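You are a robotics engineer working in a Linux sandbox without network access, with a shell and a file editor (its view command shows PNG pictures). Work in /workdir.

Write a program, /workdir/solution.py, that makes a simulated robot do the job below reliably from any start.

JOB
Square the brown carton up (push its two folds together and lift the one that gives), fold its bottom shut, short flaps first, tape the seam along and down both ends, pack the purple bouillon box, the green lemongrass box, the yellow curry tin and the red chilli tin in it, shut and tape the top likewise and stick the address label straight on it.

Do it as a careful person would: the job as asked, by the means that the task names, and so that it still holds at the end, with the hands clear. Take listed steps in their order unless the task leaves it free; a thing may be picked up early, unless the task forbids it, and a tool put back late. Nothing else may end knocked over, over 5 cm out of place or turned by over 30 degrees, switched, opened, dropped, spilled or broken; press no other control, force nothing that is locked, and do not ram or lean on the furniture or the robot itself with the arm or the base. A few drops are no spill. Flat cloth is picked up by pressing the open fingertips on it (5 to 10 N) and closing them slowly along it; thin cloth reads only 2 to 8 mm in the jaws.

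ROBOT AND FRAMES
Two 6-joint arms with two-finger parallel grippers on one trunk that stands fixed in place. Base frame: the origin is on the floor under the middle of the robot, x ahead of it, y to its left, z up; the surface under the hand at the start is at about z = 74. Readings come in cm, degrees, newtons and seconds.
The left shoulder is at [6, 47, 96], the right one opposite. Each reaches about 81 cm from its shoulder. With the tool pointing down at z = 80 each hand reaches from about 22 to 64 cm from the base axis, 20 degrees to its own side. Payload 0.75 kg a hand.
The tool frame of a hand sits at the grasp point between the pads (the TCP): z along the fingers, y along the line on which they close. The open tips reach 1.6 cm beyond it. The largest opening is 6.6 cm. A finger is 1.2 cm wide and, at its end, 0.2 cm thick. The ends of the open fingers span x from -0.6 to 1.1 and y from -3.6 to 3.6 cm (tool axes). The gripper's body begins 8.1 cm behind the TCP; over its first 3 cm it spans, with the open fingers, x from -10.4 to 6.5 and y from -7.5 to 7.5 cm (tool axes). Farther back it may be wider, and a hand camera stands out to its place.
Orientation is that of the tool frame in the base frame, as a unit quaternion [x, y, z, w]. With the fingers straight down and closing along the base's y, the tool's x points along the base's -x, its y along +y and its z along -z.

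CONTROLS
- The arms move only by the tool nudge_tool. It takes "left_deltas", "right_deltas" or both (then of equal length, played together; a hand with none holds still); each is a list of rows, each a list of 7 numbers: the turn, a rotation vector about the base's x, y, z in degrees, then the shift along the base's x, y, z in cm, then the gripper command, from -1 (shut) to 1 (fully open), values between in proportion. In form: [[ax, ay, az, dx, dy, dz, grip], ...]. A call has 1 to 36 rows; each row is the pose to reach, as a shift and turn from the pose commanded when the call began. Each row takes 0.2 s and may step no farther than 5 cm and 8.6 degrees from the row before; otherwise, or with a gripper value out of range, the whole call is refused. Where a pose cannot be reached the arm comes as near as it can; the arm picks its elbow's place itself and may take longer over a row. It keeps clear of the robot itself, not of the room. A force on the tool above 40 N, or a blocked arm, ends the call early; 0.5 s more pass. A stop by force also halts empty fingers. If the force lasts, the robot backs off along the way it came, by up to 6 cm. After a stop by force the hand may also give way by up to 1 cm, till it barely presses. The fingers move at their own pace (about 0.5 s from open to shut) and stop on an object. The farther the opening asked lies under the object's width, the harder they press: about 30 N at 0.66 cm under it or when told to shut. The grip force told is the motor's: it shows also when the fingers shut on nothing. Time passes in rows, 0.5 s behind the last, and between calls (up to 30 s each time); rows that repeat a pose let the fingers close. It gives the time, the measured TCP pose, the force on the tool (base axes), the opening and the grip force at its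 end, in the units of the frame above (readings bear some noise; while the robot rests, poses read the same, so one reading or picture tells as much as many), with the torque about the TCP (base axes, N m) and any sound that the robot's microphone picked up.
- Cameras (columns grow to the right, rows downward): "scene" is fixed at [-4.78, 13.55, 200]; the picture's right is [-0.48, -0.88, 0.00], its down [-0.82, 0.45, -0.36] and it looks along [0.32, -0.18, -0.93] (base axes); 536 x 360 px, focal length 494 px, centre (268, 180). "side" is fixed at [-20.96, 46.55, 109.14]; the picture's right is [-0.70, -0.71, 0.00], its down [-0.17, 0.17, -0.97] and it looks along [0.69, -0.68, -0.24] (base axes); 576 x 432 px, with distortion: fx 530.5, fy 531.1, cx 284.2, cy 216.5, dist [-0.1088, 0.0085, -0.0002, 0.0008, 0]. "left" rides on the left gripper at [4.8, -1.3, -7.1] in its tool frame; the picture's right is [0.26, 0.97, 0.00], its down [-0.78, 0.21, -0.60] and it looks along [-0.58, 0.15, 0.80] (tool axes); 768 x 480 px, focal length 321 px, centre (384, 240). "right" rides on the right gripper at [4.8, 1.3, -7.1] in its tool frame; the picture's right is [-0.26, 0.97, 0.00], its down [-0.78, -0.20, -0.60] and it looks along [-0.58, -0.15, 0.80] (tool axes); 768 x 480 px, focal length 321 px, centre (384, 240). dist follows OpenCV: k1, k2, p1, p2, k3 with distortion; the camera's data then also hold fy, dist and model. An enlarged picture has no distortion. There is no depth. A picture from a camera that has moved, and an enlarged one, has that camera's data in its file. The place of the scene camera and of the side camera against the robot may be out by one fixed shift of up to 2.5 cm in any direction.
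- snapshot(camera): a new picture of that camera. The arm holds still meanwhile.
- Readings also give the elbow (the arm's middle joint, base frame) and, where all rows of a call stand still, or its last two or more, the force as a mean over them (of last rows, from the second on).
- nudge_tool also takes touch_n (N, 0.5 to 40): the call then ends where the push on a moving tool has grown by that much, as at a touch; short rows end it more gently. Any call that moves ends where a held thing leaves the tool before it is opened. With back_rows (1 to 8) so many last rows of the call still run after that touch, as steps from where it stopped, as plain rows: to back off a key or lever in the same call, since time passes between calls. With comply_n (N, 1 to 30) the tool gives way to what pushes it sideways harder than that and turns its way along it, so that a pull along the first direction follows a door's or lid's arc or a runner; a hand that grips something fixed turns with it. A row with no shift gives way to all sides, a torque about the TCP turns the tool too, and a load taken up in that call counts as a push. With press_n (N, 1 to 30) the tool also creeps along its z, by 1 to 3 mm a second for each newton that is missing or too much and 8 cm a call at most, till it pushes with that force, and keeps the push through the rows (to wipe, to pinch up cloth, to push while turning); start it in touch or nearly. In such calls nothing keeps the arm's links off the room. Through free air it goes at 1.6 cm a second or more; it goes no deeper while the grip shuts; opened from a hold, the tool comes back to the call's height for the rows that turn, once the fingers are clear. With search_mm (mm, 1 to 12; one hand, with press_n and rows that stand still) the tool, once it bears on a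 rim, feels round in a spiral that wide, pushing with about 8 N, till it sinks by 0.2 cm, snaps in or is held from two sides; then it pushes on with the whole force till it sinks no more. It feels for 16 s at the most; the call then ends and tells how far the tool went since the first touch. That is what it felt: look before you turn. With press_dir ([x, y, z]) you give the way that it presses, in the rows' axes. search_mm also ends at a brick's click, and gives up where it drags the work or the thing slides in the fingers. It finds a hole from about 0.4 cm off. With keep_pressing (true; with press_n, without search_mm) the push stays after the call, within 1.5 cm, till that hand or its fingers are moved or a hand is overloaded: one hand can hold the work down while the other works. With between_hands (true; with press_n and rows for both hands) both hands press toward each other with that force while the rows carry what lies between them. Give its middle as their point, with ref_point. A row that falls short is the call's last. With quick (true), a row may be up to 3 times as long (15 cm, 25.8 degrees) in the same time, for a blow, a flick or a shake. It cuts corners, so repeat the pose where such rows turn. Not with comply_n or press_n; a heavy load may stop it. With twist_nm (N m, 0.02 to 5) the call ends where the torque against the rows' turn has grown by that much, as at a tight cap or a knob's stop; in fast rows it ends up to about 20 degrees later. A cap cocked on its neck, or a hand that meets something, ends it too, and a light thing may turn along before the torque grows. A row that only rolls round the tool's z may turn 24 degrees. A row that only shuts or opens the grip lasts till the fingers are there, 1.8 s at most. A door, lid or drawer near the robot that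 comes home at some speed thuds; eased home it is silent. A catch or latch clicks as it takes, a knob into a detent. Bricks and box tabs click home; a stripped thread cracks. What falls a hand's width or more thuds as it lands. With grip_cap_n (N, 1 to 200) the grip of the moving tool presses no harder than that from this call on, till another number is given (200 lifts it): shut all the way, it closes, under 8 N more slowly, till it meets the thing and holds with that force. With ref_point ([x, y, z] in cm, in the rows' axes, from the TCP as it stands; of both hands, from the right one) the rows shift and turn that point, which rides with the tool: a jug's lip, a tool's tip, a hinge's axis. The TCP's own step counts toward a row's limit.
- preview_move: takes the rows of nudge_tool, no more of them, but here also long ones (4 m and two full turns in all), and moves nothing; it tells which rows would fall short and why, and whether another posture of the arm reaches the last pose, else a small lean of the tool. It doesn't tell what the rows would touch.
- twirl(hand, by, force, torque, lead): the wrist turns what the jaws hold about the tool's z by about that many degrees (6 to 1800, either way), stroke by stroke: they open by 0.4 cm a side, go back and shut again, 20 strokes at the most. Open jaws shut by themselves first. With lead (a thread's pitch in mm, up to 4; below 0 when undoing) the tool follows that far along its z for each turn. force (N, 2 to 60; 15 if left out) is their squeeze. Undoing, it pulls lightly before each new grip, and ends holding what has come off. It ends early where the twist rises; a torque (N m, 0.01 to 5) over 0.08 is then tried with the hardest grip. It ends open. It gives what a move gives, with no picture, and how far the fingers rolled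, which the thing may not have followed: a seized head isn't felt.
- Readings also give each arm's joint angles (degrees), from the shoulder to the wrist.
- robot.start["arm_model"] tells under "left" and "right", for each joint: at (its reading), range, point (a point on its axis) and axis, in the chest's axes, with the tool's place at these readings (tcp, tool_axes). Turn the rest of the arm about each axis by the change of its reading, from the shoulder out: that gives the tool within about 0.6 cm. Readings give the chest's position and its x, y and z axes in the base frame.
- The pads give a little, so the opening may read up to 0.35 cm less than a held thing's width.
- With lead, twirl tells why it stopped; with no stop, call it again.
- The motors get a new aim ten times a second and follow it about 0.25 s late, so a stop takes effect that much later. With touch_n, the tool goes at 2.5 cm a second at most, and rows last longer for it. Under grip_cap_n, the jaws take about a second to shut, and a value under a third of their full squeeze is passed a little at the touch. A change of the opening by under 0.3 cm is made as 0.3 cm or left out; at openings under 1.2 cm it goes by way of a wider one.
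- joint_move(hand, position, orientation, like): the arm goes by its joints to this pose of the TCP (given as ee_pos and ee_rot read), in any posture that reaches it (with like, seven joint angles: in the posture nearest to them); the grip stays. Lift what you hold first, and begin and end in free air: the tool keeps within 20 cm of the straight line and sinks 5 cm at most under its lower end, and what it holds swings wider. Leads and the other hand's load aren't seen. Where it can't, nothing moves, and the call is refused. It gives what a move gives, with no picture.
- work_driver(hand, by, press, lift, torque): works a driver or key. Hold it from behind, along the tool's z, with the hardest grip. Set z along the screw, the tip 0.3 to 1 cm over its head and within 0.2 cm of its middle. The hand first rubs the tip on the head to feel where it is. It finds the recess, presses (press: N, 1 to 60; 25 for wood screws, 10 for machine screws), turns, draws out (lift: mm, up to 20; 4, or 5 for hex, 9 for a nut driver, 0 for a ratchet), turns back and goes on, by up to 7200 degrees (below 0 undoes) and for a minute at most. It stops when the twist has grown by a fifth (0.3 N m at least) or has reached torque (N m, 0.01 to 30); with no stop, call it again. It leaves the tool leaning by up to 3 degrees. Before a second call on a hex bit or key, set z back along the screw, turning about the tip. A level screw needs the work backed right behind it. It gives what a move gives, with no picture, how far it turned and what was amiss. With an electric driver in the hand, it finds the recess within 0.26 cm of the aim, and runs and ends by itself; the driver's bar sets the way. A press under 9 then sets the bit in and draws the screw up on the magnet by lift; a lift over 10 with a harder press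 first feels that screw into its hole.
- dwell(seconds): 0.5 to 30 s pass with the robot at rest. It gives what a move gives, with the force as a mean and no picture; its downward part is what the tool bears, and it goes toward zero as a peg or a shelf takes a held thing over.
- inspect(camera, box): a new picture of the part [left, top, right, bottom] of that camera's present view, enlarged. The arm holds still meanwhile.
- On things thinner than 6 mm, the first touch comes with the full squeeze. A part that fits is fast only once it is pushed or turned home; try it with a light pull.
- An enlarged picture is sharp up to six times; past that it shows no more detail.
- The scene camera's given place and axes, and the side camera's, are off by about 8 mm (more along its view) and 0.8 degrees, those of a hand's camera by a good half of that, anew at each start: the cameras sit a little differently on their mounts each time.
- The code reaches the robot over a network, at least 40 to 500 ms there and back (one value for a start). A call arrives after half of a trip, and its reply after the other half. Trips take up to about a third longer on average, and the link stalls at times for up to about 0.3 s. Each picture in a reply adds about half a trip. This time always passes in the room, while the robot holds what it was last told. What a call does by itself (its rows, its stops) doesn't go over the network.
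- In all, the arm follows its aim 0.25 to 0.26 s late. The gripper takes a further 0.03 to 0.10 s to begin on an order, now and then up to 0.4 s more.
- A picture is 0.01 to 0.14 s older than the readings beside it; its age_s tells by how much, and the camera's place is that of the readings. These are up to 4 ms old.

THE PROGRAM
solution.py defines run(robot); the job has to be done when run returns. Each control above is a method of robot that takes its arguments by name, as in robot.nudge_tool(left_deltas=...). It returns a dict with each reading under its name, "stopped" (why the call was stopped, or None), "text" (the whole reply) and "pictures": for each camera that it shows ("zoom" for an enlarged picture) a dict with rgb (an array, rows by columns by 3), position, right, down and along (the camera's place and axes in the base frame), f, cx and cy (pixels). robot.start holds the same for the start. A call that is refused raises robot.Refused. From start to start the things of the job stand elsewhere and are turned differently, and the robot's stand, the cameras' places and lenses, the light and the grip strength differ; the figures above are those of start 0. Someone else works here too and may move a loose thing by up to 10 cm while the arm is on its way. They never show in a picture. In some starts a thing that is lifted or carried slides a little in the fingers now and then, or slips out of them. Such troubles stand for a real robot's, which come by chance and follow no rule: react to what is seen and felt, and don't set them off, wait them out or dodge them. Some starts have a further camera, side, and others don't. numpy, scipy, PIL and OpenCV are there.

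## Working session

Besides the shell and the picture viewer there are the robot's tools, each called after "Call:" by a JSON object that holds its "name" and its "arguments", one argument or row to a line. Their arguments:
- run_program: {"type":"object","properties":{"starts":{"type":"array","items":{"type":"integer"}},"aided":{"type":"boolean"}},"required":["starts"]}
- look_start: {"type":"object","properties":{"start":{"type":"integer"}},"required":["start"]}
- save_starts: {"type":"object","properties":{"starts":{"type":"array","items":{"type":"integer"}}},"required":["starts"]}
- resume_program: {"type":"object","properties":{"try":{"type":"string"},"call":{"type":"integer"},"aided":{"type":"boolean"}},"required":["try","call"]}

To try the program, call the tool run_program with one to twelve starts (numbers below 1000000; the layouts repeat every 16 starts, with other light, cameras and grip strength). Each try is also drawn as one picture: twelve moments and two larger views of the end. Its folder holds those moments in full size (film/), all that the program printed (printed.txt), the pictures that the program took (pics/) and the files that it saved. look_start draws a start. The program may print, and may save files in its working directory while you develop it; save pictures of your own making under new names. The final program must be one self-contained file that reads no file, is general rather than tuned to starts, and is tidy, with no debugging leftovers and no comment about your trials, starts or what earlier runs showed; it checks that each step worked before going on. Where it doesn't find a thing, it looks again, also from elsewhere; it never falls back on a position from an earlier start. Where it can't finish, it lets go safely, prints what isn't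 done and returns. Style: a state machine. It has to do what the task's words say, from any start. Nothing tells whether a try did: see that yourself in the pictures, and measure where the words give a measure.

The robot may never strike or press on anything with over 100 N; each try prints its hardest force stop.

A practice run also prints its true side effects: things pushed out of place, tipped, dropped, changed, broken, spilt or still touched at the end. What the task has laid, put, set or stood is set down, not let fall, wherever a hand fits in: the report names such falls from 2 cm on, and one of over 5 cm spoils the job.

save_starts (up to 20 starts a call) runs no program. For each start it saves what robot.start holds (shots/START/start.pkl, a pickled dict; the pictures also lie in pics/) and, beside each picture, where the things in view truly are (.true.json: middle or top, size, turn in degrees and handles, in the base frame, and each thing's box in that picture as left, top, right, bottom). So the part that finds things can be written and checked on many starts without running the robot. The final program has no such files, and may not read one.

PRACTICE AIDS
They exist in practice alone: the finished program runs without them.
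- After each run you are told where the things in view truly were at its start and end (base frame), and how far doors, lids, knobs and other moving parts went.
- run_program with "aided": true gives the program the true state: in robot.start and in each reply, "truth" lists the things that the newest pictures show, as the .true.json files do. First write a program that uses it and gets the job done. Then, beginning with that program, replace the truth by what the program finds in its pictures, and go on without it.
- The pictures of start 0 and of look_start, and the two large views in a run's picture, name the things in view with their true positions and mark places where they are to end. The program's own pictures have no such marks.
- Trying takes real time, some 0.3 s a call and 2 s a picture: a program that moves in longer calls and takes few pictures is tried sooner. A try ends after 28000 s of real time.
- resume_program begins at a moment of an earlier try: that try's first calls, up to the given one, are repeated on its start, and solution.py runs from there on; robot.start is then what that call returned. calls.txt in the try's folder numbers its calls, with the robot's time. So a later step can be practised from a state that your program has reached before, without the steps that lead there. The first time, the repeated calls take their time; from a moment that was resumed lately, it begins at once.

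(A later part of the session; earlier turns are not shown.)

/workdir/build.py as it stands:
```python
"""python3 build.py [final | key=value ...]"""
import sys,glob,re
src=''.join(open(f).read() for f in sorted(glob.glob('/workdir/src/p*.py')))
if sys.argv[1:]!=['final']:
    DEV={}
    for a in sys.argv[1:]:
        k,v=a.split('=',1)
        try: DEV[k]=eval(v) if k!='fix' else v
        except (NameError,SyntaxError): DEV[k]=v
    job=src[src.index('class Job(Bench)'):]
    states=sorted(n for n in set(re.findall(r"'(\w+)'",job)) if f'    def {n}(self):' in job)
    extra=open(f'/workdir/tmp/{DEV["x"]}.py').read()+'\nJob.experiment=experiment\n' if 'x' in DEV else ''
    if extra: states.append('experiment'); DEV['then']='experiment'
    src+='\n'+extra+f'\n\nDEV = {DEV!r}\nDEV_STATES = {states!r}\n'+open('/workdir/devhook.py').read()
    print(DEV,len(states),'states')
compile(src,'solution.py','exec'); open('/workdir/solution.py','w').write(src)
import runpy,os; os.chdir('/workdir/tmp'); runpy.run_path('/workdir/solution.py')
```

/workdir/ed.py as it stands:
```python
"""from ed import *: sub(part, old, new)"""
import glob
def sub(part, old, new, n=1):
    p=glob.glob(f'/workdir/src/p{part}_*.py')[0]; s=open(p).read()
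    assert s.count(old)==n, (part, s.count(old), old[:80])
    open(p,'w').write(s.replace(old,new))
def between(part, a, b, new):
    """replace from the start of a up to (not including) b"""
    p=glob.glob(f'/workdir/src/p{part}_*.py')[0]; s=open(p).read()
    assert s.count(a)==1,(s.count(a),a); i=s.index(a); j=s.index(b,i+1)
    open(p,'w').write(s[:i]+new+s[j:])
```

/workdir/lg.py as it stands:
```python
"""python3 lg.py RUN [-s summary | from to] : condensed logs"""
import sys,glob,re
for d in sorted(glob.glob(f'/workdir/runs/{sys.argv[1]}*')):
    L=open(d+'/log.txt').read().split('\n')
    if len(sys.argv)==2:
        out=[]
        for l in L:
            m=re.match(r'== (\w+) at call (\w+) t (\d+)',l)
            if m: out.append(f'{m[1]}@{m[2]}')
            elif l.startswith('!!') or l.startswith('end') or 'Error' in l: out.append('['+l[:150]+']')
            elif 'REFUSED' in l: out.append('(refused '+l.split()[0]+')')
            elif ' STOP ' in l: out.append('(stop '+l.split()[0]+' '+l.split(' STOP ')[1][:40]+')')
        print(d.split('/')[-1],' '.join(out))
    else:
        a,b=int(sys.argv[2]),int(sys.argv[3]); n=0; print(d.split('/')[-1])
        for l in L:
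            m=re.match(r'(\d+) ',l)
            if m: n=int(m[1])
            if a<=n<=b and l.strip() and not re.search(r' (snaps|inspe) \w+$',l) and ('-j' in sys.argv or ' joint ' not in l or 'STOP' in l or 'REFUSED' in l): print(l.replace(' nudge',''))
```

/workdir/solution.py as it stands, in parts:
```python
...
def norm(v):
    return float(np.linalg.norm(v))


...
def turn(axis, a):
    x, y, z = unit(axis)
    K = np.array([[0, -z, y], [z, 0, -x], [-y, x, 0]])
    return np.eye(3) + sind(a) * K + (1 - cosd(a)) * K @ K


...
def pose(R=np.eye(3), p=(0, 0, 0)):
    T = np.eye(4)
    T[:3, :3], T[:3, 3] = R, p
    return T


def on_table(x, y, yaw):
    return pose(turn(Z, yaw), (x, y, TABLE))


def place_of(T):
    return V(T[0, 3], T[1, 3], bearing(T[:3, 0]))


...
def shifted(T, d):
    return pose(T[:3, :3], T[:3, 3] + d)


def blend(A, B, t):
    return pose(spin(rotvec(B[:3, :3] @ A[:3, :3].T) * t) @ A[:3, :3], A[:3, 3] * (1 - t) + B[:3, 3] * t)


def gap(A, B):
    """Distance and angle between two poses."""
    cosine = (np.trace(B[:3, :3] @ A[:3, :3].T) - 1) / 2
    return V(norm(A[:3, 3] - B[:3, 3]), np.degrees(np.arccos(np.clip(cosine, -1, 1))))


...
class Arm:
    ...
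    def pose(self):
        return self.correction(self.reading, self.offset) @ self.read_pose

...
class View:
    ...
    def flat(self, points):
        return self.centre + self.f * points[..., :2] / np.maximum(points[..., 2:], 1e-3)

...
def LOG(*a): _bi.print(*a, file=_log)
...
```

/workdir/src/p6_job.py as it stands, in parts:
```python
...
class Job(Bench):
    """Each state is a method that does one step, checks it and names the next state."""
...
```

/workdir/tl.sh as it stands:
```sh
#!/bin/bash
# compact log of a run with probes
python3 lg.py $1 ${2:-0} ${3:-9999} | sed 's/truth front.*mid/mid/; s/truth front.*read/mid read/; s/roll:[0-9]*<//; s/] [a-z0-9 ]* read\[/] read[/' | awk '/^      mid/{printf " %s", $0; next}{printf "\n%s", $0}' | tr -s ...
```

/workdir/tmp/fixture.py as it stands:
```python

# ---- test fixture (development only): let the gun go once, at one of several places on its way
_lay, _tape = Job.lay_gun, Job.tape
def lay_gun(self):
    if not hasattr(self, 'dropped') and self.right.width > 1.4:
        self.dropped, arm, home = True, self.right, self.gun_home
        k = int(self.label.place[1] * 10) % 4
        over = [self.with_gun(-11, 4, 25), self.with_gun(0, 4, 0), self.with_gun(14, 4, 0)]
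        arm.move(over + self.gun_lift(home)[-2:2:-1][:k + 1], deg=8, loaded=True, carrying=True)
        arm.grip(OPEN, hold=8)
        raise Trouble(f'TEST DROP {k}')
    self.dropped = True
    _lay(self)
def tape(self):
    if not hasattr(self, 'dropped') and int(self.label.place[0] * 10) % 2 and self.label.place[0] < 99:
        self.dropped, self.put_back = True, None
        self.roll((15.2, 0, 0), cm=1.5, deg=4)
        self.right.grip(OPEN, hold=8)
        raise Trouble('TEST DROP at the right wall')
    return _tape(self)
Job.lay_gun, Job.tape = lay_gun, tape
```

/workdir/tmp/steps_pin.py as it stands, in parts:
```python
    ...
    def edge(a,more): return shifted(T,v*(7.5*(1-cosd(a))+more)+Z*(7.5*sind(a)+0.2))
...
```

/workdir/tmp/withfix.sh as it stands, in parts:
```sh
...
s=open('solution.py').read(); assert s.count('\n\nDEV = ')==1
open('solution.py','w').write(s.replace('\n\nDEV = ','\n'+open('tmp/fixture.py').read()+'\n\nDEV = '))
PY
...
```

```bash
cd /workdir && python3 - <<'EOF'
from ed import *
between(6,'''        """Places that the flat carton passes on its way to a new one."""''','''    def in_the_way''','''        """Places that the flat carton passes on its way to a new one. It turns with the hand only while it slides,
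        so a turn on the spot goes by a detour toward the robot."""
        start, end = (T @ pose(p=7.5 * X) for T in (self.flat.pose, on_table(*place)))
        cm, degrees = gap(start, end)
        detour = -4 * X * (cm < 4 and degrees > 2)
        return [place_of(shifted(blend(start, end, t), detour * (1 - abs(2 * t - 1))) @ pose(p=-7.5 * X)) for t in np.linspace(0, 1, 5)]

''')
EOF
sed -n 128,142p src/p6_job.py; cat > tmp/fixture2.py <<'EOF'

# ---- test fixture (development only): turns on the spot after the first drag
_scoop = Job.scoop_place
def scoop_place(self):
    place, blocks = _scoop(self)
    if norm(place - self.flat.place) < 0.1:
        self.turns = getattr(self, 'turns', [4, -4, 8, -8, 8])
        if self.turns:
            a = self.turns.pop(0); LOG('TURN', a, self.flat.place)
            return place_of(self.flat.pose @ pose(turn(Z, a), 7.5 * X) @ pose(p=-7.5 * X)), blocks
    return place, blocks
Job.scoop_place = scoop_place
EOF
sed -i 's#tmp/fixture.py#'"'+__import__('os').environ.get('FIX','tmp/fixture.py')+'"'#' tmp/withfix.sh; FIX=tmp/fixture2.py tmp/withfix.sh stop=square shots=0; grep -c "turns on the spot after" solution.py
```

```text
        return None

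    def sweep(self, place):
        """Places that the flat carton passes on its way to a new one. It turns with the hand only while it slides,
        so a turn on the spot goes by a detour toward the robot."""
        start, end = (T @ pose(p=7.5 * X) for T in (self.flat.pose, on_table(*place)))
        cm, degrees = gap(start, end)
        detour = -4 * X * (cm < 4 and degrees > 2)
        return [place_of(shifted(blend(start, end, t), detour * (1 - abs(2 * t - 1))) @ pose(p=-7.5 * X)) for t in np.linspace(0, 1, 5)]

    def in_the_way(self, blocks):
        return [good for good in self.goods if distance(blocks, at(good.pose, good.hull)).min() < 0.4]

    def scoop_place(self):
        """The nearest place of the flat carton at which the right hand has room to scoop it up."""
{'stop': 'square', 'shots': 0} 20 states
1
```

Call:
{"name": "run_program", "arguments": {
  "starts": [106,100],
  "aided": true
}}

```text
start 106: the program ran to its end; ended at 291 s after 239 calls; force stops 0; side effects: kit carton back bottom is still touched; picture: runs/138_start106/film.png
truly, at the start (base frame, cm): purple bouillon box middle [28.0, 6.3, 75.6], turned -37.0 degrees; brown carton inside top [28.8, -19.2, 81.8], turned -61.0 degrees; green lemongrass box middle [30.4, 16.5, 75.7], turned 3.0 degrees; yellow curry tin middle [50.6, 1.6, 75.9], turned 10.0 degrees; red chilli tin middle [39.7, 4.4, 75.8], turned 39.0 degrees; address label middle [57.0, 13.5, 81.5], turned -88.0 degrees; brown carton back wall middle [39.9, -30.2, 75.1], turned to 178.0 degrees (shut 90.0, open 0.0); brown carton left top flap middle [38.5, -9.9, 74.8], turned to 0.0 degrees (shut 90.0, open 0.0); brown carton left wall middle [31.0, -13.9, 74.8], turned to 2.0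 degrees (shut 90.0, open 0.0); brown carton back bottom flap middle [32.1, -34.4, 75.1], turned to 0.0 degrees (shut 90.0, open 0.0); brown carton back top flap middle [47.7, -25.9, 75.1], turned to 0.0 degrees (shut 90.0, open 0.0); brown carton front bottom flap middle [24.9, -21.3, 74.2], turned to 0.0 degrees (shut 90.0, open 0.0); brown carton right wall middle [41.6, -33.3, 74.4], turned to 2.0 degrees (shut 90.0, open 0.0); brown carton left bottom flap middle [23.6, -18.0, 74.8], turned to 0.0 degrees (shut 90.0, open 0.0); brown carton front top flap middle [40.5, -12.8, 74.2], turned to 0.0 degrees (shut 90.0, open 0.0); brown carton right bottom flap middle [34.1, -37.3, 74.4], turned to -0.0 degrees (shut 90.0, open 0.0)
truly, at the end (base frame, cm): brown carton middle [42.4, -11.5, 86.6], turned -79.0 degrees; purple bouillon box middle [28.0, 6.3, 75.6], turned -37.0 degrees; brown carton inside top [49.7, -10.0, 91.5], turned -79.0 degrees; green lemongrass box middle [30.4, 16.5, 75.7], turned 3.0 degrees; yellow curry tin middle [47.6, 4.6, 75.9], turned 15.0 degrees; red chilli tin middle [39.7, 4.4, 75.8], turned 39.0 degrees; address label middle [57.0, 13.5, 81.5], turned -88.0 degrees; brown carton back bottom flap middle [46.6, -25.9, 95.5], turned to -9.7 degrees (shut 90.0, open 0.0); brown carton right bottom flap middle [45.9, -29.6, 95.1], turned to 0.2 degrees (shut 90.0, open 0.0); brown carton back wall middle [46.5, -25.9, 86.7], turned to 177.1 degrees (shut 90.0, open 0.0); brown carton right wall middle [46.4, -29.6, 86.6], turned to 2.9 degrees (shut 90.0, open 0.0); brown carton front bottom flap middle [41.9, -11.6, 95.5], turned to 0.0 degrees (shut 90.0, open 0.0); brown carton left bottom flap middle [41.9, -8.0, 95.2], turned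 to 0.4 degrees (shut 90.0, open 0.0); brown carton back top flap middle [47.0, -25.8, 77.8], turned to -1.0 degrees (shut 90.0, open 0.0); brown carton left wall middle [42.5, -7.9, 86.7], turned to 2.9 degrees (shut 90.0, open 0.0); brown carton right top flap middle [46.9, -29.4, 78.2], turned to -0.0 degrees (shut 90.0, open 0.0)
truly, parts that move: brown carton back wall turns from 90 (shut) to 0 (open) degrees: 178 at the start, 176.5 to 178 on the way, 177.1 at the end; brown carton left top flap turns from 90 (shut) to 0 (open) degrees: 0 at the start, 0 to 0 on the way, 0 at the end; brown carton left wall turns from 90 (shut) to 0 (open) degrees: 2 at the start, 2 to 3.5 on the way, 2.9 at the end; brown carton back bottom flap turns from 90 (shut) to 0 (open) degrees: 0 at the start, -27.1 to 0 on the way, -9.7 at the end; brown carton back top flap turns from 90 (shut) to 0 (open) degrees: 0 at the start, -1.6 to 0 on the way, -1 at the end; brown carton front bottom flap turns from 90 (shut) to 0 (open) degrees: 0 at the start, 0 to 0 on the way, 0 at the end; brown carton right wall turns from 90 (shut) to 0 (open) degrees: 2 at the start, 2 to 3.5 on the way, 2.9 at the end; brown carton left bottom flap turns from 90 (shut) to 0 (open) degrees: 0 at the start, 0 to 0.4 on the way, 0.4 at the end

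start 100: the program ran to its end; ended at 307 s after 218 calls; force stops 0; side effects: kit carton back bottom is still touched; picture: runs/138_start100/film.png
truly, at the start (base frame, cm): brown carton middle [38.2, -7.2, 74.2], turned -80.0 degrees; purple bouillon box middle [37.1, 15.9, 75.6], turned -93.0 degrees; brown carton inside top [33.8, -8.0, 81.8], turned -80.0 degrees; green lemongrass box middle [35.2, 26.6, 75.7], turned -9.0 degrees; yellow curry tin middle [47.3, 11.6, 75.9], turned 154.0 degrees; red chilli tin middle [47.1, 21.9, 75.8], turned 43.0 degrees; address label middle [57.5, 16.6, 81.5], turned -80.0 degrees; brown carton left wall middle [37.5, -3.8, 74.8], turned to 2.0 degrees (shut 90.0, open 0.0); brown carton left bottom flap middle [29.2, -5.3, 74.8], turned to 0.0 degrees (shut 90.0, open 0.0); brown carton front bottom flap middle [29.4, -8.8, 74.2], turned to 0.0 degrees (shut 90.0, open 0.0); blue toothpick holder middle [31.2, 38.5, 76.9], turned -90.0 degrees; brown carton left top flap middle [45.9, -2.3, 74.8], turned to 0.0 degrees (shut 90.0, open 0.0); brown carton front top flap middle [46.9, -5.7, 74.2], turned to 0.0 degrees (shut 90.0, open 0.0); brown carton back wall middle [40.8, -22.0, 75.1], turned to 178.0 degrees (shut 90.0, open 0.0); brown carton back bottom flap middle [32.1, -23.6, 75.1], turned to 0.0 degrees (shut 90.0, open 0.0); black pepper shaker middle [38.4, 41.5, 76.8], turned -90.0 degrees
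truly, at the end (base frame, cm): brown carton middle [42.5, -1.4, 86.6], turned -77.0 degrees; purple bouillon box middle [37.1, 15.9, 75.6], turned -93.0 degrees; brown carton inside top [49.7, 0.2, 91.6], turned -77.0 degrees; green lemongrass box middle [35.2, 26.6, 75.7], turned -9.0 degrees; yellow curry tin middle [47.5, 13.6, 75.9], turned 164.0 degrees; red chilli tin middle [47.1, 21.9, 75.8], turned 43.0 degrees; address label middle [57.5, 16.6, 81.5], turned -80.0 degrees; brown carton back bottom flap middle [47.2, -15.7, 95.6], turned to -9.9 degrees (shut 90.0, open 0.0); brown carton right bottom flap middle [46.5, -19.5, 95.1], turned to 0.2 degrees (shut 90.0, open 0.0); brown carton back wall middle [47.1, -15.7, 86.7], turned to 176.5 degrees (shut 90.0, open 0.0); brown carton right wall middle [47.1, -19.4, 86.7], turned to 3.5 degrees (shut 90.0, open 0.0); brown carton front bottom flap middle [41.9, -1.6, 95.5], turned to 0.0 degrees (shut 90.0, open 0.0); brown carton left bottom flap middle [42.0, 2.1, 95.2], turned to 0.4 degrees (shut 90.0, open 0.0); brown carton back top flap middle [47.7, -15.6, 77.9], turned to 0.0 degrees (shut 90.0, open 0.0); brown carton right top flap middle [47.6, -19.2, 78.2], turned to -0.0 degrees (shut 90.0, open 0.0); brown carton left wall middle [42.6, 2.2, 86.7], turned to 3.5 degrees (shut 90.0, open 0.0)
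truly, parts that move: brown carton left wall turns from 90 (shut) to 0 (open) degrees: 2 at the start, 2 to 3.8 on the way, 3.5 at the end; brown carton left bottom flap turns from 90 (shut) to 0 (open) degrees: 0 at the start, 0 to 0.4 on the way, 0.4 at the end; brown carton front bottom flap turns from 90 (shut) to 0 (open) degrees: 0 at the start, 0 to 0 on the way, 0 at the end; brown carton left top flap turns from 90 (shut) to 0 (open) degrees: 0 at the start, 0 to 0 on the way, 0 at the end; brown carton front top flap turns from 90 (shut) to 0 (open) degrees: 0 at the start, 0 to 0.4 on the way, 0.4 at the end; brown carton back wall turns from 90 (shut) to 0 (open) degrees: 178 at the start, 176.2 to 178 on the way, 176.5 at the end; brown carton back bottom flap turns from 90 (shut) to 0 (open) degrees: 0 at the start, -26.9 to 0 on the way, -9.9 at the end; brown carton right wall turns from 90 (shut) to 0 (open) degrees: 2 at the start, 2 to 3.8 on the way, 3.5 at the end
make_room: the carton did not follow the hand
```

```bash
cd /workdir && for r in 106 100; do grep 'TURN\|card share 0.9. n 3\|^!!\|== stand' runs/138_start$r/log.txt | sed 's/fit ..._... //; s/share.*x\[/[/' | tail -24 | uniq; done; ./tl.sh 138_start100 100 135 160 | grep -v 'fit\|truth'
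```

```text
    card share 0.98 n 307
    card share 0.98 n 310
    card [32.2 -17.4 -61.4] sd 0.03
    card [45.1 -14.3 -79.6] sd 0.03
TURN 4 [ 45.1 -14.3 -79.6]
    card [45.1 -14.3 -79.6] sd 0.02
TURN -4 [ 45.1 -14.3 -79.6]
    card [44.9 -13.7 -81. ] sd 0.02
TURN 8 [ 44.9 -13.7 -81. ]
    card [43.6 -13.4 -73.3] sd 0.03
TURN -8 [ 44.  -12.5 -77.4]
    card [44.4 -11.5 -83.9] sd 0.03
TURN 8 [ 44.4 -11.5 -83.9]
    card [43.5 -11. -79.1] sd 0.03
== stand_up at call 202 t 234 cpu 15
    card share 0.97 n 354
    card share 0.98 n 316
    card share 0.99 n 320
    card [43.4 -6.2 -78.3] sd 0.03
TURN 4 [ 43.4  -6.2 -78.3]
TURN -4 [ 43.4  -5.3 -75.3]
    card [43.9 -4.2 -77.6] sd 0.03
TURN 8 [ 43.9  -4.2 -77.6]
TURN -8 [ 43.4  -3.3 -74.1]
TURN 8 [ 44.5  -1.9 -78.9]
!! make_room: the carton did not follow the hand
== stand_up at call 185 t 246 cpu 11

138_start100
102 139s make_room:1473 R3 tip[44.6 -13.7 75.9] lag[0.2 0.1 0.1] a0 F[0 -1 2] w6.60
103 140s make_room:1474 R2 tip[44.6 -13.7 75.6] lag[0.1 0.1 0.1] a1 F[-0 0 3] w6.60
104 142s make_room:1474 R2 tip[44.7 -13.7 75.4] lag[0.1 0.1 -0.1] a0 F[-1 -2 5] w6.60
105 143s make_room:1474 R2 tip[44.8 -13.6 75.4] lag[-0 -0 -0.5] a0 F[-4 -3 11] w6.60
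106 146s make_room:1476 R12 tip[44.7 -12.7 75.4] lag[0.2 -0.9 -0.8] a1 F[-5 -1 9] w6.58
107 148s make_room:1477 R4 tip[45 -13.6 81.5] lag[-0.1 0 0.1] a0 F[0 -0 -5] w6.60
== make_room at call 108 t 151 cpu 7
TURN -4 [ 43.4 -5.3 -75.3]
117 157s make_room:1470 R1 tip[32.6 -69.4 104.5] lag[0.1 -0.1 0.1] a0 F[2 -2 -2] w6.60
120 162s make_room:1473 R3 tip[45 -12.7 76.2] lag[0.1 0 -0.2] a0 F[2 2 4] w6.60
121 163s make_room:1474 R2 tip[45 -12.6 75.6] lag[0.1 -0 0 ] a0 F[1 2 3] w6.60
122 164s make_room:1474 R2 tip[45 -12.7 75.4] lag[0.1 0 -0.1] a0 F[1 1 8] w6.60
123 166s make_room:1474 R2 tip[45.1 -12.6 75.4] lag[0 -0 -0.5] a0 F[-5 -4 11] w6.60
124 167s make_room:1474 R2 tip[45.1 -12.6 75.4] lag[0 -0 -0.8] a0 F[-10 -9 19] w6.60
125 170s make_room:1476 R12 tip[45 -11.3 75.5] lag[0.2 -1.3 -1.1] a2 F[-11 -6 18] w6.58
126 172s make_room:1477 R4 tip[45.3 -12.8 80.8] lag[-0.1 0.2 0.5] a1 F[1 0 -5] w6.60
== make_room at call 127 t 175 cpu 7
TURN 8 [ 43.9 -4.2 -77.6]
```

```bash
cd /workdir
python3 build.py troubles=5 shots=1
```

```text
{'troubles': 5, 'shots': 1} 20 states
```

Call:
{"name": "run_program", "arguments": {
  "starts": [108,109,110,111,112,113,114,115,116,117,118,119],
  "aided": true
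}}

```text
start 108: the program ran to its end; ended at 1075 s after 731 calls; force stops 0; side effects: none; picture: runs/139_start108/film.png
truly, at the start (base frame, cm): brown carton middle [44.7, -16.9, 74.2], turned -100.0 degrees; purple bouillon box middle [27.9, 3.5, 75.6], turned -11.0 degrees; brown carton inside top [40.3, -16.2, 81.8], turned -100.0 degrees; green lemongrass box middle [28.2, 14.9, 75.7], turned -58.0 degrees; yellow curry tin middle [42.8, 2.9, 75.9], turned -108.0 degrees; red chilli tin middle [41.8, 12.6, 75.8], turned 168.0 degrees; address label middle [52.9, 11.5, 81.5], turned -93.0 degrees; brown carton left bottom flap middle [36.9, -12.1, 74.8], turned to 0.0 degrees (shut 90.0, open 0.0); brown carton front bottom flap middle [35.9, -15.5, 74.2], turned to 0.0 degrees (shut 90.0, open 0.0); brown carton back bottom flap middle [33.4, -30.3, 75.1], turned to 0.0 degrees (shut 90.0, open 0.0); brown carton left wall middle [45.2, -13.5, 74.8], turned to 2.0 degrees (shut 90.0, open 0.0); blue toothpick holder middle [26.2, 28.5, 76.9], turned -90.0 degrees; brown carton right bottom flap middle [33.2, -33.8, 74.4], turned to -0.0 degrees (shut 90.0, open 0.0); brown carton back wall middle [42.2, -31.7, 75.1], turned to 178.0 degrees (shut 90.0, open 0.0); black pepper shaker middle [33.4, 31.5, 76.8], turned -90.0 degrees; brown carton left top flap middle [53.6, -14.9, 74.8], turned to 0.0 degrees (shut 90.0, open 0.0)
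truly, at the end (base frame, cm): brown carton middle [45.5, -7.7, 79.2], turned -44.0 degrees; purple bouillon box middle [42.3, -10.6, 76.3], turned 141.0 degrees; brown carton inside top [40.2, -13.1, 74.8], turned -44.0 degrees; green lemongrass box middle [37.8, -16.2, 76.4], turned -44.0 degrees; yellow curry tin middle [43.9, -10.1, 79.8], turned 54.0 degrees; red chilli tin middle [38.2, -16.1, 79.9], turned -112.0 degrees; address label middle [42.8, -11.5, 84.5], turned -133.0 degrees; wooden leg middle [36.1, -68.2, 78.0], turned -90.0 degrees; wooden leg middle [36.1, -73.8, 78.0], turned -90.0 degrees; wooden leg middle [36.1, -79.4, 78.0], turned -90.0 degrees; thumb nut middle [29.1, -66.3, 74.6], turned -90.0 degrees; thumb nut middle [29.1, -71.9, 74.6], turned -90.0 degrees; wooden leg middle [36.1, -85.0, 78.0], turned -90.0 degrees; thumb nut middle [29.1, -77.5, 74.6], turned -90.0 degrees; green dip pot middle [26.2, 52.2, 75.8], turned -90.0 degrees; snuffer lid middle [27.1, -85.4, 75.1], turned -90.0 degrees
truly, parts that move: brown carton left bottom flap turns from 90 (shut) to 0 (open) degrees: 0 at the start, 0 to 154.3 on the way, 89.7 at the end; brown carton front bottom flap turns from 90 (shut) to 0 (open) degrees: 0 at the start, -0.3 to 90.3 on the way, 90 at the end; brown carton back bottom flap turns from 90 (shut) to 0 (open) degrees: 0 at the start, -27.4 to 90.5 on the way, 90 at the end; brown carton left wall turns from 90 (shut) to 0 (open) degrees: 2 at the start, 2 to 135 on the way, 87.5 at the end; brown carton right bottom flap turns from 90 (shut) to 0 (open) degrees: -0 at the start, -0.1 to 157.6 on the way, 89.7 at the end; brown carton back wall turns from 90 (shut) to 0 (open) degrees: 178 at the start, 45 to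 178 on the way, 92.5 at the end; brown carton left top flap turns from 90 (shut) to 0 (open) degrees: 0 at the start, 0 to 158.8 on the way, 95 at the end; brown carton front top flap turns from 90 (shut) to 0 (open) degrees: 0 at the start, -53 to 90.5 on the way, 90.5 at the end
The carton is packed, taped and labelled.

start 109: the program ran to its end; ended at 1308 s after 862 calls; force stops 0; side effects: none; picture: runs/139_start109/film.png
truly, at the start (base frame, cm): brown carton middle [42.7, -23.6, 74.2], turned -82.0 degrees; purple bouillon box middle [33.8, -0.9, 75.6], turned 157.0 degrees; brown carton inside top [38.3, -24.2, 81.8], turned -82.0 degrees; green lemongrass box middle [32.9, 10.7, 75.7], turned -48.0 degrees; yellow curry tin middle [44.5, -6.1, 75.9], turned -116.0 degrees; red chilli tin middle [52.9, 10.4, 75.8], turned -53.0 degrees; address label middle [61.4, 6.8, 81.5], turned -93.0 degrees; brown carton left bottom flap middle [33.8, -21.4, 74.8], turned to 0.0 degrees (shut 90.0, open 0.0); brown carton left wall middle [42.2, -20.1, 74.8], turned to 2.0 degrees (shut 90.0, open 0.0); brown carton front bottom flap middle [33.9, -24.9, 74.2], turned to 0.0 degrees (shut 90.0, open 0.0); brown carton left top flap middle [50.6, -18.9, 74.8], turned to 0.0 degrees (shut 90.0, open 0.0); brown carton front top flap middle [51.5, -22.3, 74.2], turned to 0.0 degrees (shut 90.0, open 0.0); brown carton back bottom flap middle [36.1, -39.7, 75.1], turned to 0.0 degrees (shut 90.0, open 0.0); brown carton back wall middle [44.9, -38.4, 75.1], turned to 178.0 degrees (shut 90.0, open 0.0); blue toothpick holder middle [31.2, 23.5, 76.9], turned -90.0 degrees; brown carton right bottom flap middle [37.0, -43.1, 74.4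], turned to -0.0 degrees (shut 90.0, open 0.0)
truly, at the end (base frame, cm): brown carton middle [48.6, -7.8, 79.2], turned -43.0 degrees; purple bouillon box middle [45.9, -11.9, 76.3], turned -43.0 degrees; brown carton inside top [43.4, -13.4, 74.8], turned -43.0 degrees; green lemongrass box middle [41.3, -16.3, 76.4], turned -43.0 degrees; yellow curry tin middle [46.6, -11.1, 79.8], turned -97.0 degrees; red chilli tin middle [41.6, -16.1, 79.9], turned -138.0 degrees; address label middle [46.2, -11.7, 84.5], turned -133.0 degrees; wooden leg middle [41.1, -73.2, 78.0], turned -90.0 degrees; wooden leg middle [41.1, -78.8, 78.0], turned -90.0 degrees; wooden leg middle [41.1, -84.4, 78.0], turned -90.0 degrees; thumb nut middle [34.1, -82.5, 74.6], turned -90.0 degrees; wooden leg middle [41.1, -90.0, 78.0], turned -90.0 degrees; green dip pot middle [31.2, 47.2, 75.8], turned -90.0 degrees; snuffer lid middle [32.1, -90.4, 75.1], turned -90.0 degrees; steel drip dish middle [54.6, -73.5, 75.0], turned -90.0 degrees; red tape gun middle [55.3, -59.5, 76.9], turned 6.0 degrees
truly, parts that move: brown carton left bottom flap turns from 90 (shut) to 0 (open) degrees: 0 at the start, 0 to 149.3 on the way, 89.7 at the end; brown carton left wall turns from 90 (shut) to 0 (open) degrees: 2 at the start, 2 to 135 on the way, 87.5 at the end; brown carton front bottom flap turns from 90 (shut) to 0 (open) degrees: 0 at the start, -1.5 to 90.4 on the way, 90 at the end; brown carton left top flap turns from 90 (shut) to 0 (open) degrees: 0 at the start, -1.1 to 152.9 on the way, 90.8 at the end; brown carton front top flap turns from 90 (shut) to 0 (open) degrees: 0 at the start, -53.7 to 90.4 on the way, 90.4 at the end; brown carton back bottom flap turns from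 90 (shut) to 0 (open) degrees: 0 at the start, -15 to 90.5 on the way, 90 at the end; brown carton back wall turns from 90 (shut) to 0 (open) degrees: 178 at the start, 45 to 178 on the way, 92.5 at the end; brown carton right bottom flap turns from 90 (shut) to 0 (open) degrees: -0 at the start, -1.7 to 158.4 on the way, 89.7 at the end
The carton is packed, taped and labelled.

start 110: the program ran to its end; ended at 1269 s after 787 calls; force stops 0; side effects: none; picture: runs/139_start110/film.png
truly, at the start (base frame, cm): brown carton middle [45.7, -15.0, 74.2], turned -107.0 degrees; purple bouillon box middle [33.1, 17.8, 75.6], turned -164.0 degrees; brown carton inside top [41.4, -13.7, 81.8], turned -107.0 degrees; green lemongrass box middle [38.8, 5.1, 75.7], turned -9.0 degrees; yellow curry tin middle [50.1, 3.6, 75.9], turned 94.0 degrees; red chilli tin middle [54.8, 19.6, 75.8], turned -161.0 degrees; address label middle [59.1, 6.7, 81.5], turned -92.0 degrees; brown carton back wall middle [41.4, -29.3, 75.1], turned to 178.0 degrees (shut 90.0, open 0.0); brown carton back bottom flap middle [32.9, -26.8, 75.1], turned to 0.0 degrees (shut 90.0, open 0.0); brown carton back top flap middle [49.9, -31.9, 75.1], turned to 0.0 degrees (shut 90.0, open 0.0); brown carton left wall middle [46.7, -11.6, 74.8], turned to 2.0 degrees (shut 90.0, open 0.0); brown carton front bottom flap middle [37.2, -12.4, 74.2], turned to 0.0 degrees (shut 90.0, open 0.0); brown carton right bottom flap middle [32.3, -30.3, 74.4], turned to -0.0 degrees (shut 90.0, open 0.0); brown carton left bottom flap middle [38.6, -9.2, 74.8], turned to 0.0 degrees (shut 90.0, open 0.0); brown carton front top flap middle [54.2, -17.5, 74.2], turned to 0.0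 degrees (shut 90.0, open 0.0); brown carton left top flap middle [54.8, -14.0, 74.8], turned to 0.0 degrees (shut 90.0, open 0.0)
truly, at the end (base frame, cm): brown carton middle [47.9, -8.6, 79.2], turned -46.0 degrees; purple bouillon box middle [46.0, -11.7, 76.3], turned -46.0 degrees; brown carton inside top [42.3, -13.9, 74.8], turned -46.0 degrees; green lemongrass box middle [40.7, -17.2, 76.4], turned -46.0 degrees; yellow curry tin middle [46.0, -10.8, 79.8], turned -150.0 degrees; red chilli tin middle [40.8, -16.7, 79.9], turned 91.0 degrees; address label middle [45.1, -12.2, 84.5], turned -136.0 degrees; wooden leg middle [41.1, -68.8, 78.0], turned -90.0 degrees; wooden leg middle [41.1, -74.4, 78.0], turned -90.0 degrees; wooden leg middle [41.1, -63.2, 78.0], turned -90.0 degrees; wooden leg middle [41.1, -80.0, 78.0], turned -90.0 degrees; thumb nut middle [34.1, -66.9, 74.6], turned -90.0 degrees; thumb nut middle [34.1, -72.5, 74.6], turned -90.0 degrees; green dip pot middle [31.2, 57.2, 75.8], turned -90.0 degrees; thumb nut middle [34.1, -61.3, 74.6], turned -90.0 degrees; snuffer lid middle [32.1, -80.4, 75.1], turned -90.0 degrees
truly, parts that move: brown carton back wall turns from 90 (shut) to 0 (open) degrees: 178 at the start, 45 to 178 on the way, 90.9 at the end; brown carton back bottom flap turns from 90 (shut) to 0 (open) degrees: 0 at the start, -25.1 to 90.5 on the way, 90 at the end; brown carton back top flap turns from 90 (shut) to 0 (open) degrees: 0 at the start, -52.9 to 90.5 on the way, 90.4 at the end; brown carton left wall turns from 90 (shut) to 0 (open) degrees: 2 at the start, 2 to 135 on the way, 89.1 at the end; brown carton front bottom flap turns from 90 (shut) to 0 (open) degrees: 0 at the start, -1.5 to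 90.4 on the way, 90 at the end; brown carton right bottom flap turns from 90 (shut) to 0 (open) degrees: -0 at the start, -0.1 to 159.9 on the way, 89.7 at the end; brown carton left bottom flap turns from 90 (shut) to 0 (open) degrees: 0 at the start, 0 to 155.6 on the way, 89.7 at the end; brown carton front top flap turns from 90 (shut) to 0 (open) degrees: 0 at the start, -52.6 to 90.6 on the way, 90.5 at the end
short_flaps: the carton does not look as it should
pack: the purple bouillon box is not where it was
The carton is packed, taped and labelled.

start 111: the program ran to its end; ended at 1024 s after 747 calls; force stops 0; side effects: none; picture: runs/139_start111/film.png
truly, at the start (base frame, cm): purple bouillon box middle [31.0, 7.4, 75.6], turned 2.0 degrees; brown carton inside top [41.2, -8.0, 81.8], turned -102.0 degrees; green lemongrass box middle [35.3, 17.6, 75.7], turned 170.0 degrees; yellow curry tin middle [47.6, 11.3, 75.9], turned 104.0 degrees; red chilli tin middle [47.9, 21.3, 75.8], turned 159.0 degrees; address label middle [58.3, 16.7, 81.5], turned -80.0 degrees; brown carton left bottom flap middle [37.9, -3.8, 74.8], turned to 0.0 degrees (shut 90.0, open 0.0); brown carton front bottom flap middle [36.8, -7.2, 74.2], turned to 0.0 degrees (shut 90.0, open 0.0); brown carton back bottom flap middle [33.8, -21.8, 75.1], turned to 0.0 degrees (shut 90.0, open 0.0); brown carton left wall middle [46.2, -5.5, 74.8], turned to 2.0 degrees (shut 90.0, open 0.0); brown carton back wall middle [42.5, -23.6, 75.1], turned to 178.0 degrees (shut 90.0, open 0.0); brown carton right bottom flap middle [33.5, -25.4, 74.4], turned to -0.0 degrees (shut 90.0, open 0.0); brown carton right wall middle [41.8, -27.1, 74.4],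 turned to 2.0 degrees (shut 90.0, open 0.0); brown carton left top flap middle [54.5, -7.2, 74.8], turned to 0.0 degrees (shut 90.0, open 0.0); brown carton front top flap middle [54.2, -10.7, 74.2], turned to 0.0 degrees (shut 90.0, open 0.0); green dip pot middle [26.2, 57.2, 75.8], turned -90.0 degrees
truly, at the end (base frame, cm): brown carton middle [46.4, -7.1, 79.2], turned -44.0 degrees; purple bouillon box middle [43.8, -9.9, 76.3], turned 137.0 degrees; brown carton inside top [41.0, -12.6, 74.8], turned -44.0 degrees; green lemongrass box middle [38.5, -15.0, 76.4], turned -45.0 degrees; yellow curry tin middle [44.0, -9.3, 79.8], turned -141.0 degrees; red chilli tin middle [38.9, -15.2, 79.9], turned -131.0 degrees; address label middle [43.5, -11.0, 84.5], turned -135.0 degrees; wooden leg middle [36.1, -68.8, 78.0], turned -90.0 degrees; wooden leg middle [36.1, -74.4, 78.0], turned -90.0 degrees; wooden leg middle [36.1, -63.2, 78.0], turned -90.0 degrees; wooden leg middle [36.1, -80.0, 78.0], turned -90.0 degrees; thumb nut middle [29.1, -66.9, 74.6], turned -90.0 degrees; thumb nut middle [29.1, -72.5, 74.6], turned -90.0 degrees; thumb nut middle [29.1, -61.3, 74.6], turned -90.0 degrees; snuffer lid middle [27.1, -80.4, 75.1], turned -90.0 degrees; green dip pot middle [26.2, 57.2, 75.8], turned -90.0 degrees
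truly, parts that move: brown carton left bottom flap turns from 90 (shut) to 0 (open) degrees: 0 at the start, 0 to 153.6 on the way, 89.7 at the end; brown carton front bottom flap turns from 90 (shut) to 0 (open) degrees: 0 at the start, -1.3 to 90.3 on the way, 90 at the end; brown carton back bottom flap turns from 90 (shut) to 0 (open) degrees: 0 at the start, -24 to 90.5 on the way, 90 at the end; brown carton left wall turns from 90 (shut) to 0 (open) degrees: 2 at the start, 2 to 135 on the way, 87.5 at the end; brown carton back wall turns from 90 (shut) to 0 (open) degrees: 178 at the start, 45 to 178 on the way, 92.5 at the end; brown carton right bottom flap turns from 90 (shut) to 0 (open) degrees: -0 at the start, -0 to 157.1 on the way, 89.7 at the end; brown carton right wall turns from 90 (shut) to 0 (open) degrees: 2 at the start, 2 to 88.4 on the way, 87.5 at the end; brown carton left top flap turns from 90 (shut) to 0 (open) degrees: 0 at the start, -0.2 to 139 on the way, 90 at the end
pack: stopped in row 5 (left hand): the held thing left the tool; the commanded pose is now the measured one
while letting go: lost the green lemongrass box
pack: the red chilli tin is not where it was
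pack: stopped in row 4 (left hand): the held thing left the tool; the commanded pose is now the measured one
while letting go: lost the red chilli tin
The carton is packed, taped and labelled.

start 112: the program ran to its end; ended at 1043 s after 768 calls; force stops 0; side effects: none; picture: runs/139_start112/film.png
truly, at the start (base frame, cm): brown carton middle [40.5, -16.9, 74.2], turned -94.0 degrees; purple bouillon box middle [26.2, 4.3, 75.6], turned 63.0 degrees; brown carton inside top [36.1, -16.6, 81.8], turned -94.0 degrees; green lemongrass box middle [30.8, 15.3, 75.7], turned -166.0 degrees; yellow curry tin middle [44.7, 1.9, 75.9], turned -104.0 degrees; red chilli tin middle [35.7, 1.9, 75.8], turned -130.0 degrees; address label middle [54.2, 8.5, 81.5], turned -88.0 degrees; brown carton left bottom flap middle [32.4, -12.8, 74.8], turned to 0.0 degrees (shut 90.0, open 0.0); brown carton front bottom flap middle [31.7, -16.2, 74.2], turned to 0.0 degrees (shut 90.0, open 0.0); label feeder middle [56.8, 8.5, 77.7], turned -88.0 degrees; blue toothpick holder middle [26.2, 28.5, 76.9], turned -90.0 degrees; brown carton left wall middle [40.8, -13.4, 74.8], turned to 2.0 degrees (shut 90.0, open 0.0); brown carton back bottom flap middle [30.5, -31.2, 75.1], turned to 0.0 degrees (shut 90.0, open 0.0); black pepper shaker middle [33.4, 31.5, 76.8], turned -90.0 degrees; brown carton back wall middle [39.4, -31.9, 75.1], turned to 178.0 degrees (shut 90.0, open 0.0); brown carton left top flap middle [49.3, -14.1, 74.8], turned to 0.0 degrees (shut 90.0, open 0.0)
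truly, at the end (base frame, cm): brown carton middle [45.9, -7.7, 79.2], turned -44.0 degrees; purple bouillon box middle [43.8, -10.1, 76.3], turned -39.0 degrees; brown carton inside top [40.6, -13.2, 74.8], turned -44.0 degrees; green lemongrass box middle [38.5, -15.7, 76.4], turned -43.0 degrees; yellow curry tin middle [44.2, -10.0, 79.8], turned 148.0 degrees; red chilli tin middle [38.6, -16.0, 79.9], turned -177.0 degrees; address label middle [43.0, -11.4, 84.5], turned -132.0 degrees; wooden leg middle [36.1, -68.2, 78.0], turned -90.0 degrees; wooden leg middle [36.1, -73.8, 78.0], turned -90.0 degrees; wooden leg middle [36.1, -79.4, 78.0], turned -90.0 degrees; thumb nut middle [29.1, -66.3, 74.6], turned -90.0 degrees; thumb nut middle [29.1, -71.9, 74.6], turned -90.0 degrees; wooden leg middle [36.1, -85.0, 78.0], turned -90.0 degrees; thumb nut middle [29.1, -77.5, 74.6], turned -90.0 degrees; green dip pot middle [26.2, 52.2, 75.8], turned -90.0 degrees; snuffer lid middle [27.1, -85.4, 75.1], turned -90.0 degrees
truly, parts that move: brown carton left bottom flap turns from 90 (shut) to 0 (open) degrees: 0 at the start, 0 to 156.5 on the way, 89.7 at the end; brown carton front bottom flap turns from 90 (shut) to 0 (open) degrees: 0 at the start, -1.5 to 90.4 on the way, 90 at the end; brown carton left wall turns from 90 (shut) to 0 (open) degrees: 2 at the start, 2 to 135 on the way, 87.5 at the end; brown carton back bottom flap turns from 90 (shut) to 0 (open) degrees: 0 at the start, -27.9 to 90.5 on the way, 90 at the end; brown carton back wall turns from 90 (shut) to 0 (open) degrees: 178 at the start, 45 to 178 on the way, 92.5 at the end; brown carton left top flap turns from 90 (shut) to 0 (open) degrees: 0 at the start, 0 to 155.6 on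 the way, 91.9 at the end; brown carton front top flap turns from 90 (shut) to 0 (open) degrees: 0 at the start, -52.2 to 90.4 on the way, 90.4 at the end; brown carton back top flap turns from 90 (shut) to 0 (open) degrees: 0 at the start, -52.6 to 90.5 on the way, 90.4 at the end
pack: the green lemongrass box is not where it was
fetch_gun: stopped in row 5 (right hand): the held thing left the tool; the commanded pose is now the measured one
while letting go: the gun has slipped from the hand
The carton is packed, taped and labelled.

start 113: the program ran to its end; ended at 980 s after 712 calls; force stops 0; side effects: none; picture: runs/139_start113/film.png
truly, at the start (base frame, cm): brown carton middle [32.5, -17.5, 74.2], turned -98.0 degrees; purple bouillon box middle [30.4, 2.6, 75.6], turned 13.0 degrees; brown carton inside top [28.1, -16.9, 81.8], turned -98.0 degrees; green lemongrass box middle [33.7, 12.2, 75.7], turned -3.0 degrees; yellow curry tin middle [43.0, 2.7, 75.9], turned -91.0 degrees; red chilli tin middle [45.0, 14.2, 75.8], turned 139.0 degrees; address label middle [57.8, 9.5, 81.5], turned -85.0 degrees; brown carton left wall middle [33.0, -14.0, 74.8], turned to 2.0 degrees (shut 90.0, open 0.0); brown carton left bottom flap middle [24.6, -12.8, 74.8], turned to 0.0 degrees (shut 90.0, open 0.0); brown carton left top flap middle [41.4, -15.1, 74.8], turned to 0.0 degrees (shut 90.0, open 0.0); brown carton front bottom flap middle [23.7, -16.2, 74.2], turned to 0.0 degrees (shut 90.0, open 0.0); brown carton front top flap middle [41.3, -18.7, 74.2], turned to 0.0 degrees (shut 90.0, open 0.0); brown carton back wall middle [30.5, -32.3, 75.1], turned to 178.0 degrees (shut 90.0, open 0.0); blue toothpick holder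 middle [26.2, 28.5, 76.9], turned -90.0 degrees; brown carton back bottom flap middle [21.7, -31.1, 75.1], turned to 0.0 degrees (shut 90.0, open 0.0); label feeder middle [60.4, 9.7, 77.7], turned -85.0 degrees
truly, at the end (base frame, cm): brown carton middle [48.1, -7.5, 79.2], turned -45.0 degrees; purple bouillon box middle [45.3, -10.3, 76.3], turned 136.0 degrees; brown carton inside top [42.6, -12.9, 74.8], turned -45.0 degrees; green lemongrass box middle [40.3, -15.4, 76.4], turned 135.0 degrees; yellow curry tin middle [45.6, -8.9, 79.8], turned 48.0 degrees; red chilli tin middle [40.4, -15.1, 79.9], turned 32.0 degrees; address label middle [45.5, -10.5, 84.5], turned -136.0 degrees; wooden leg middle [36.1, -68.2, 78.0], turned -90.0 degrees; wooden leg middle [36.1, -73.8, 78.0], turned -90.0 degrees; wooden leg middle [36.1, -79.4, 78.0], turned -90.0 degrees; thumb nut middle [29.1, -66.3, 74.6], turned -90.0 degrees; wooden leg middle [36.1, -85.0, 78.0], turned -90.0 degrees; green dip pot middle [26.2, 52.2, 75.8], turned -90.0 degrees; steel drip dish middle [49.6, -68.5, 75.0], turned -90.0 degrees; red tape gun middle [47.5, -54.2, 76.9], turned -1.0 degrees; broth cup lid middle [33.4, 48.0, 75.4], turned -90.0 degrees
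truly, parts that move: brown carton left wall turns from 90 (shut) to 0 (open) degrees: 2 at the start, 2 to 135 on the way, 87.5 at the end; brown carton left bottom flap turns from 90 (shut) to 0 (open) degrees: 0 at the start, 0 to 151.7 on the way, 89.7 at the end; brown carton left top flap turns from 90 (shut) to 0 (open) degrees: 0 at the start, 0 to 149.8 on the way, 90.8 at the end; brown carton front bottom flap turns from 90 (shut) to 0 (open) degrees: 0 at the start, -1.5 to 90.3 on the way, 90 at the end; brown carton front top flap turns from 90 (shut) to 0 (open) degrees: 0 at the start, -54.2 to 90.4 on the way, 90.4 at the end; brown carton back wall turns from 90 (shut) to 0 (open) degrees: 178 at the start, 45 to 178 on the way, 92.5 at the end; brown carton back bottom flap turns from 90 (shut) to 0 (open) degrees: 0 at the start, -30 to 90.5 on the way, 90 at the end; brown carton back top flap turns from 90 (shut) to 0 (open) degrees: 0 at the start, -54 to 90.5 on the way, 90.4 at the end
The carton is packed, taped and labelled.

start 114: the program ran to its end; ended at 968 s after 707 calls; force stops 0; side effects: green lemongrass box was let fall 2 cm into its place; picture: runs/139_start114/film.png
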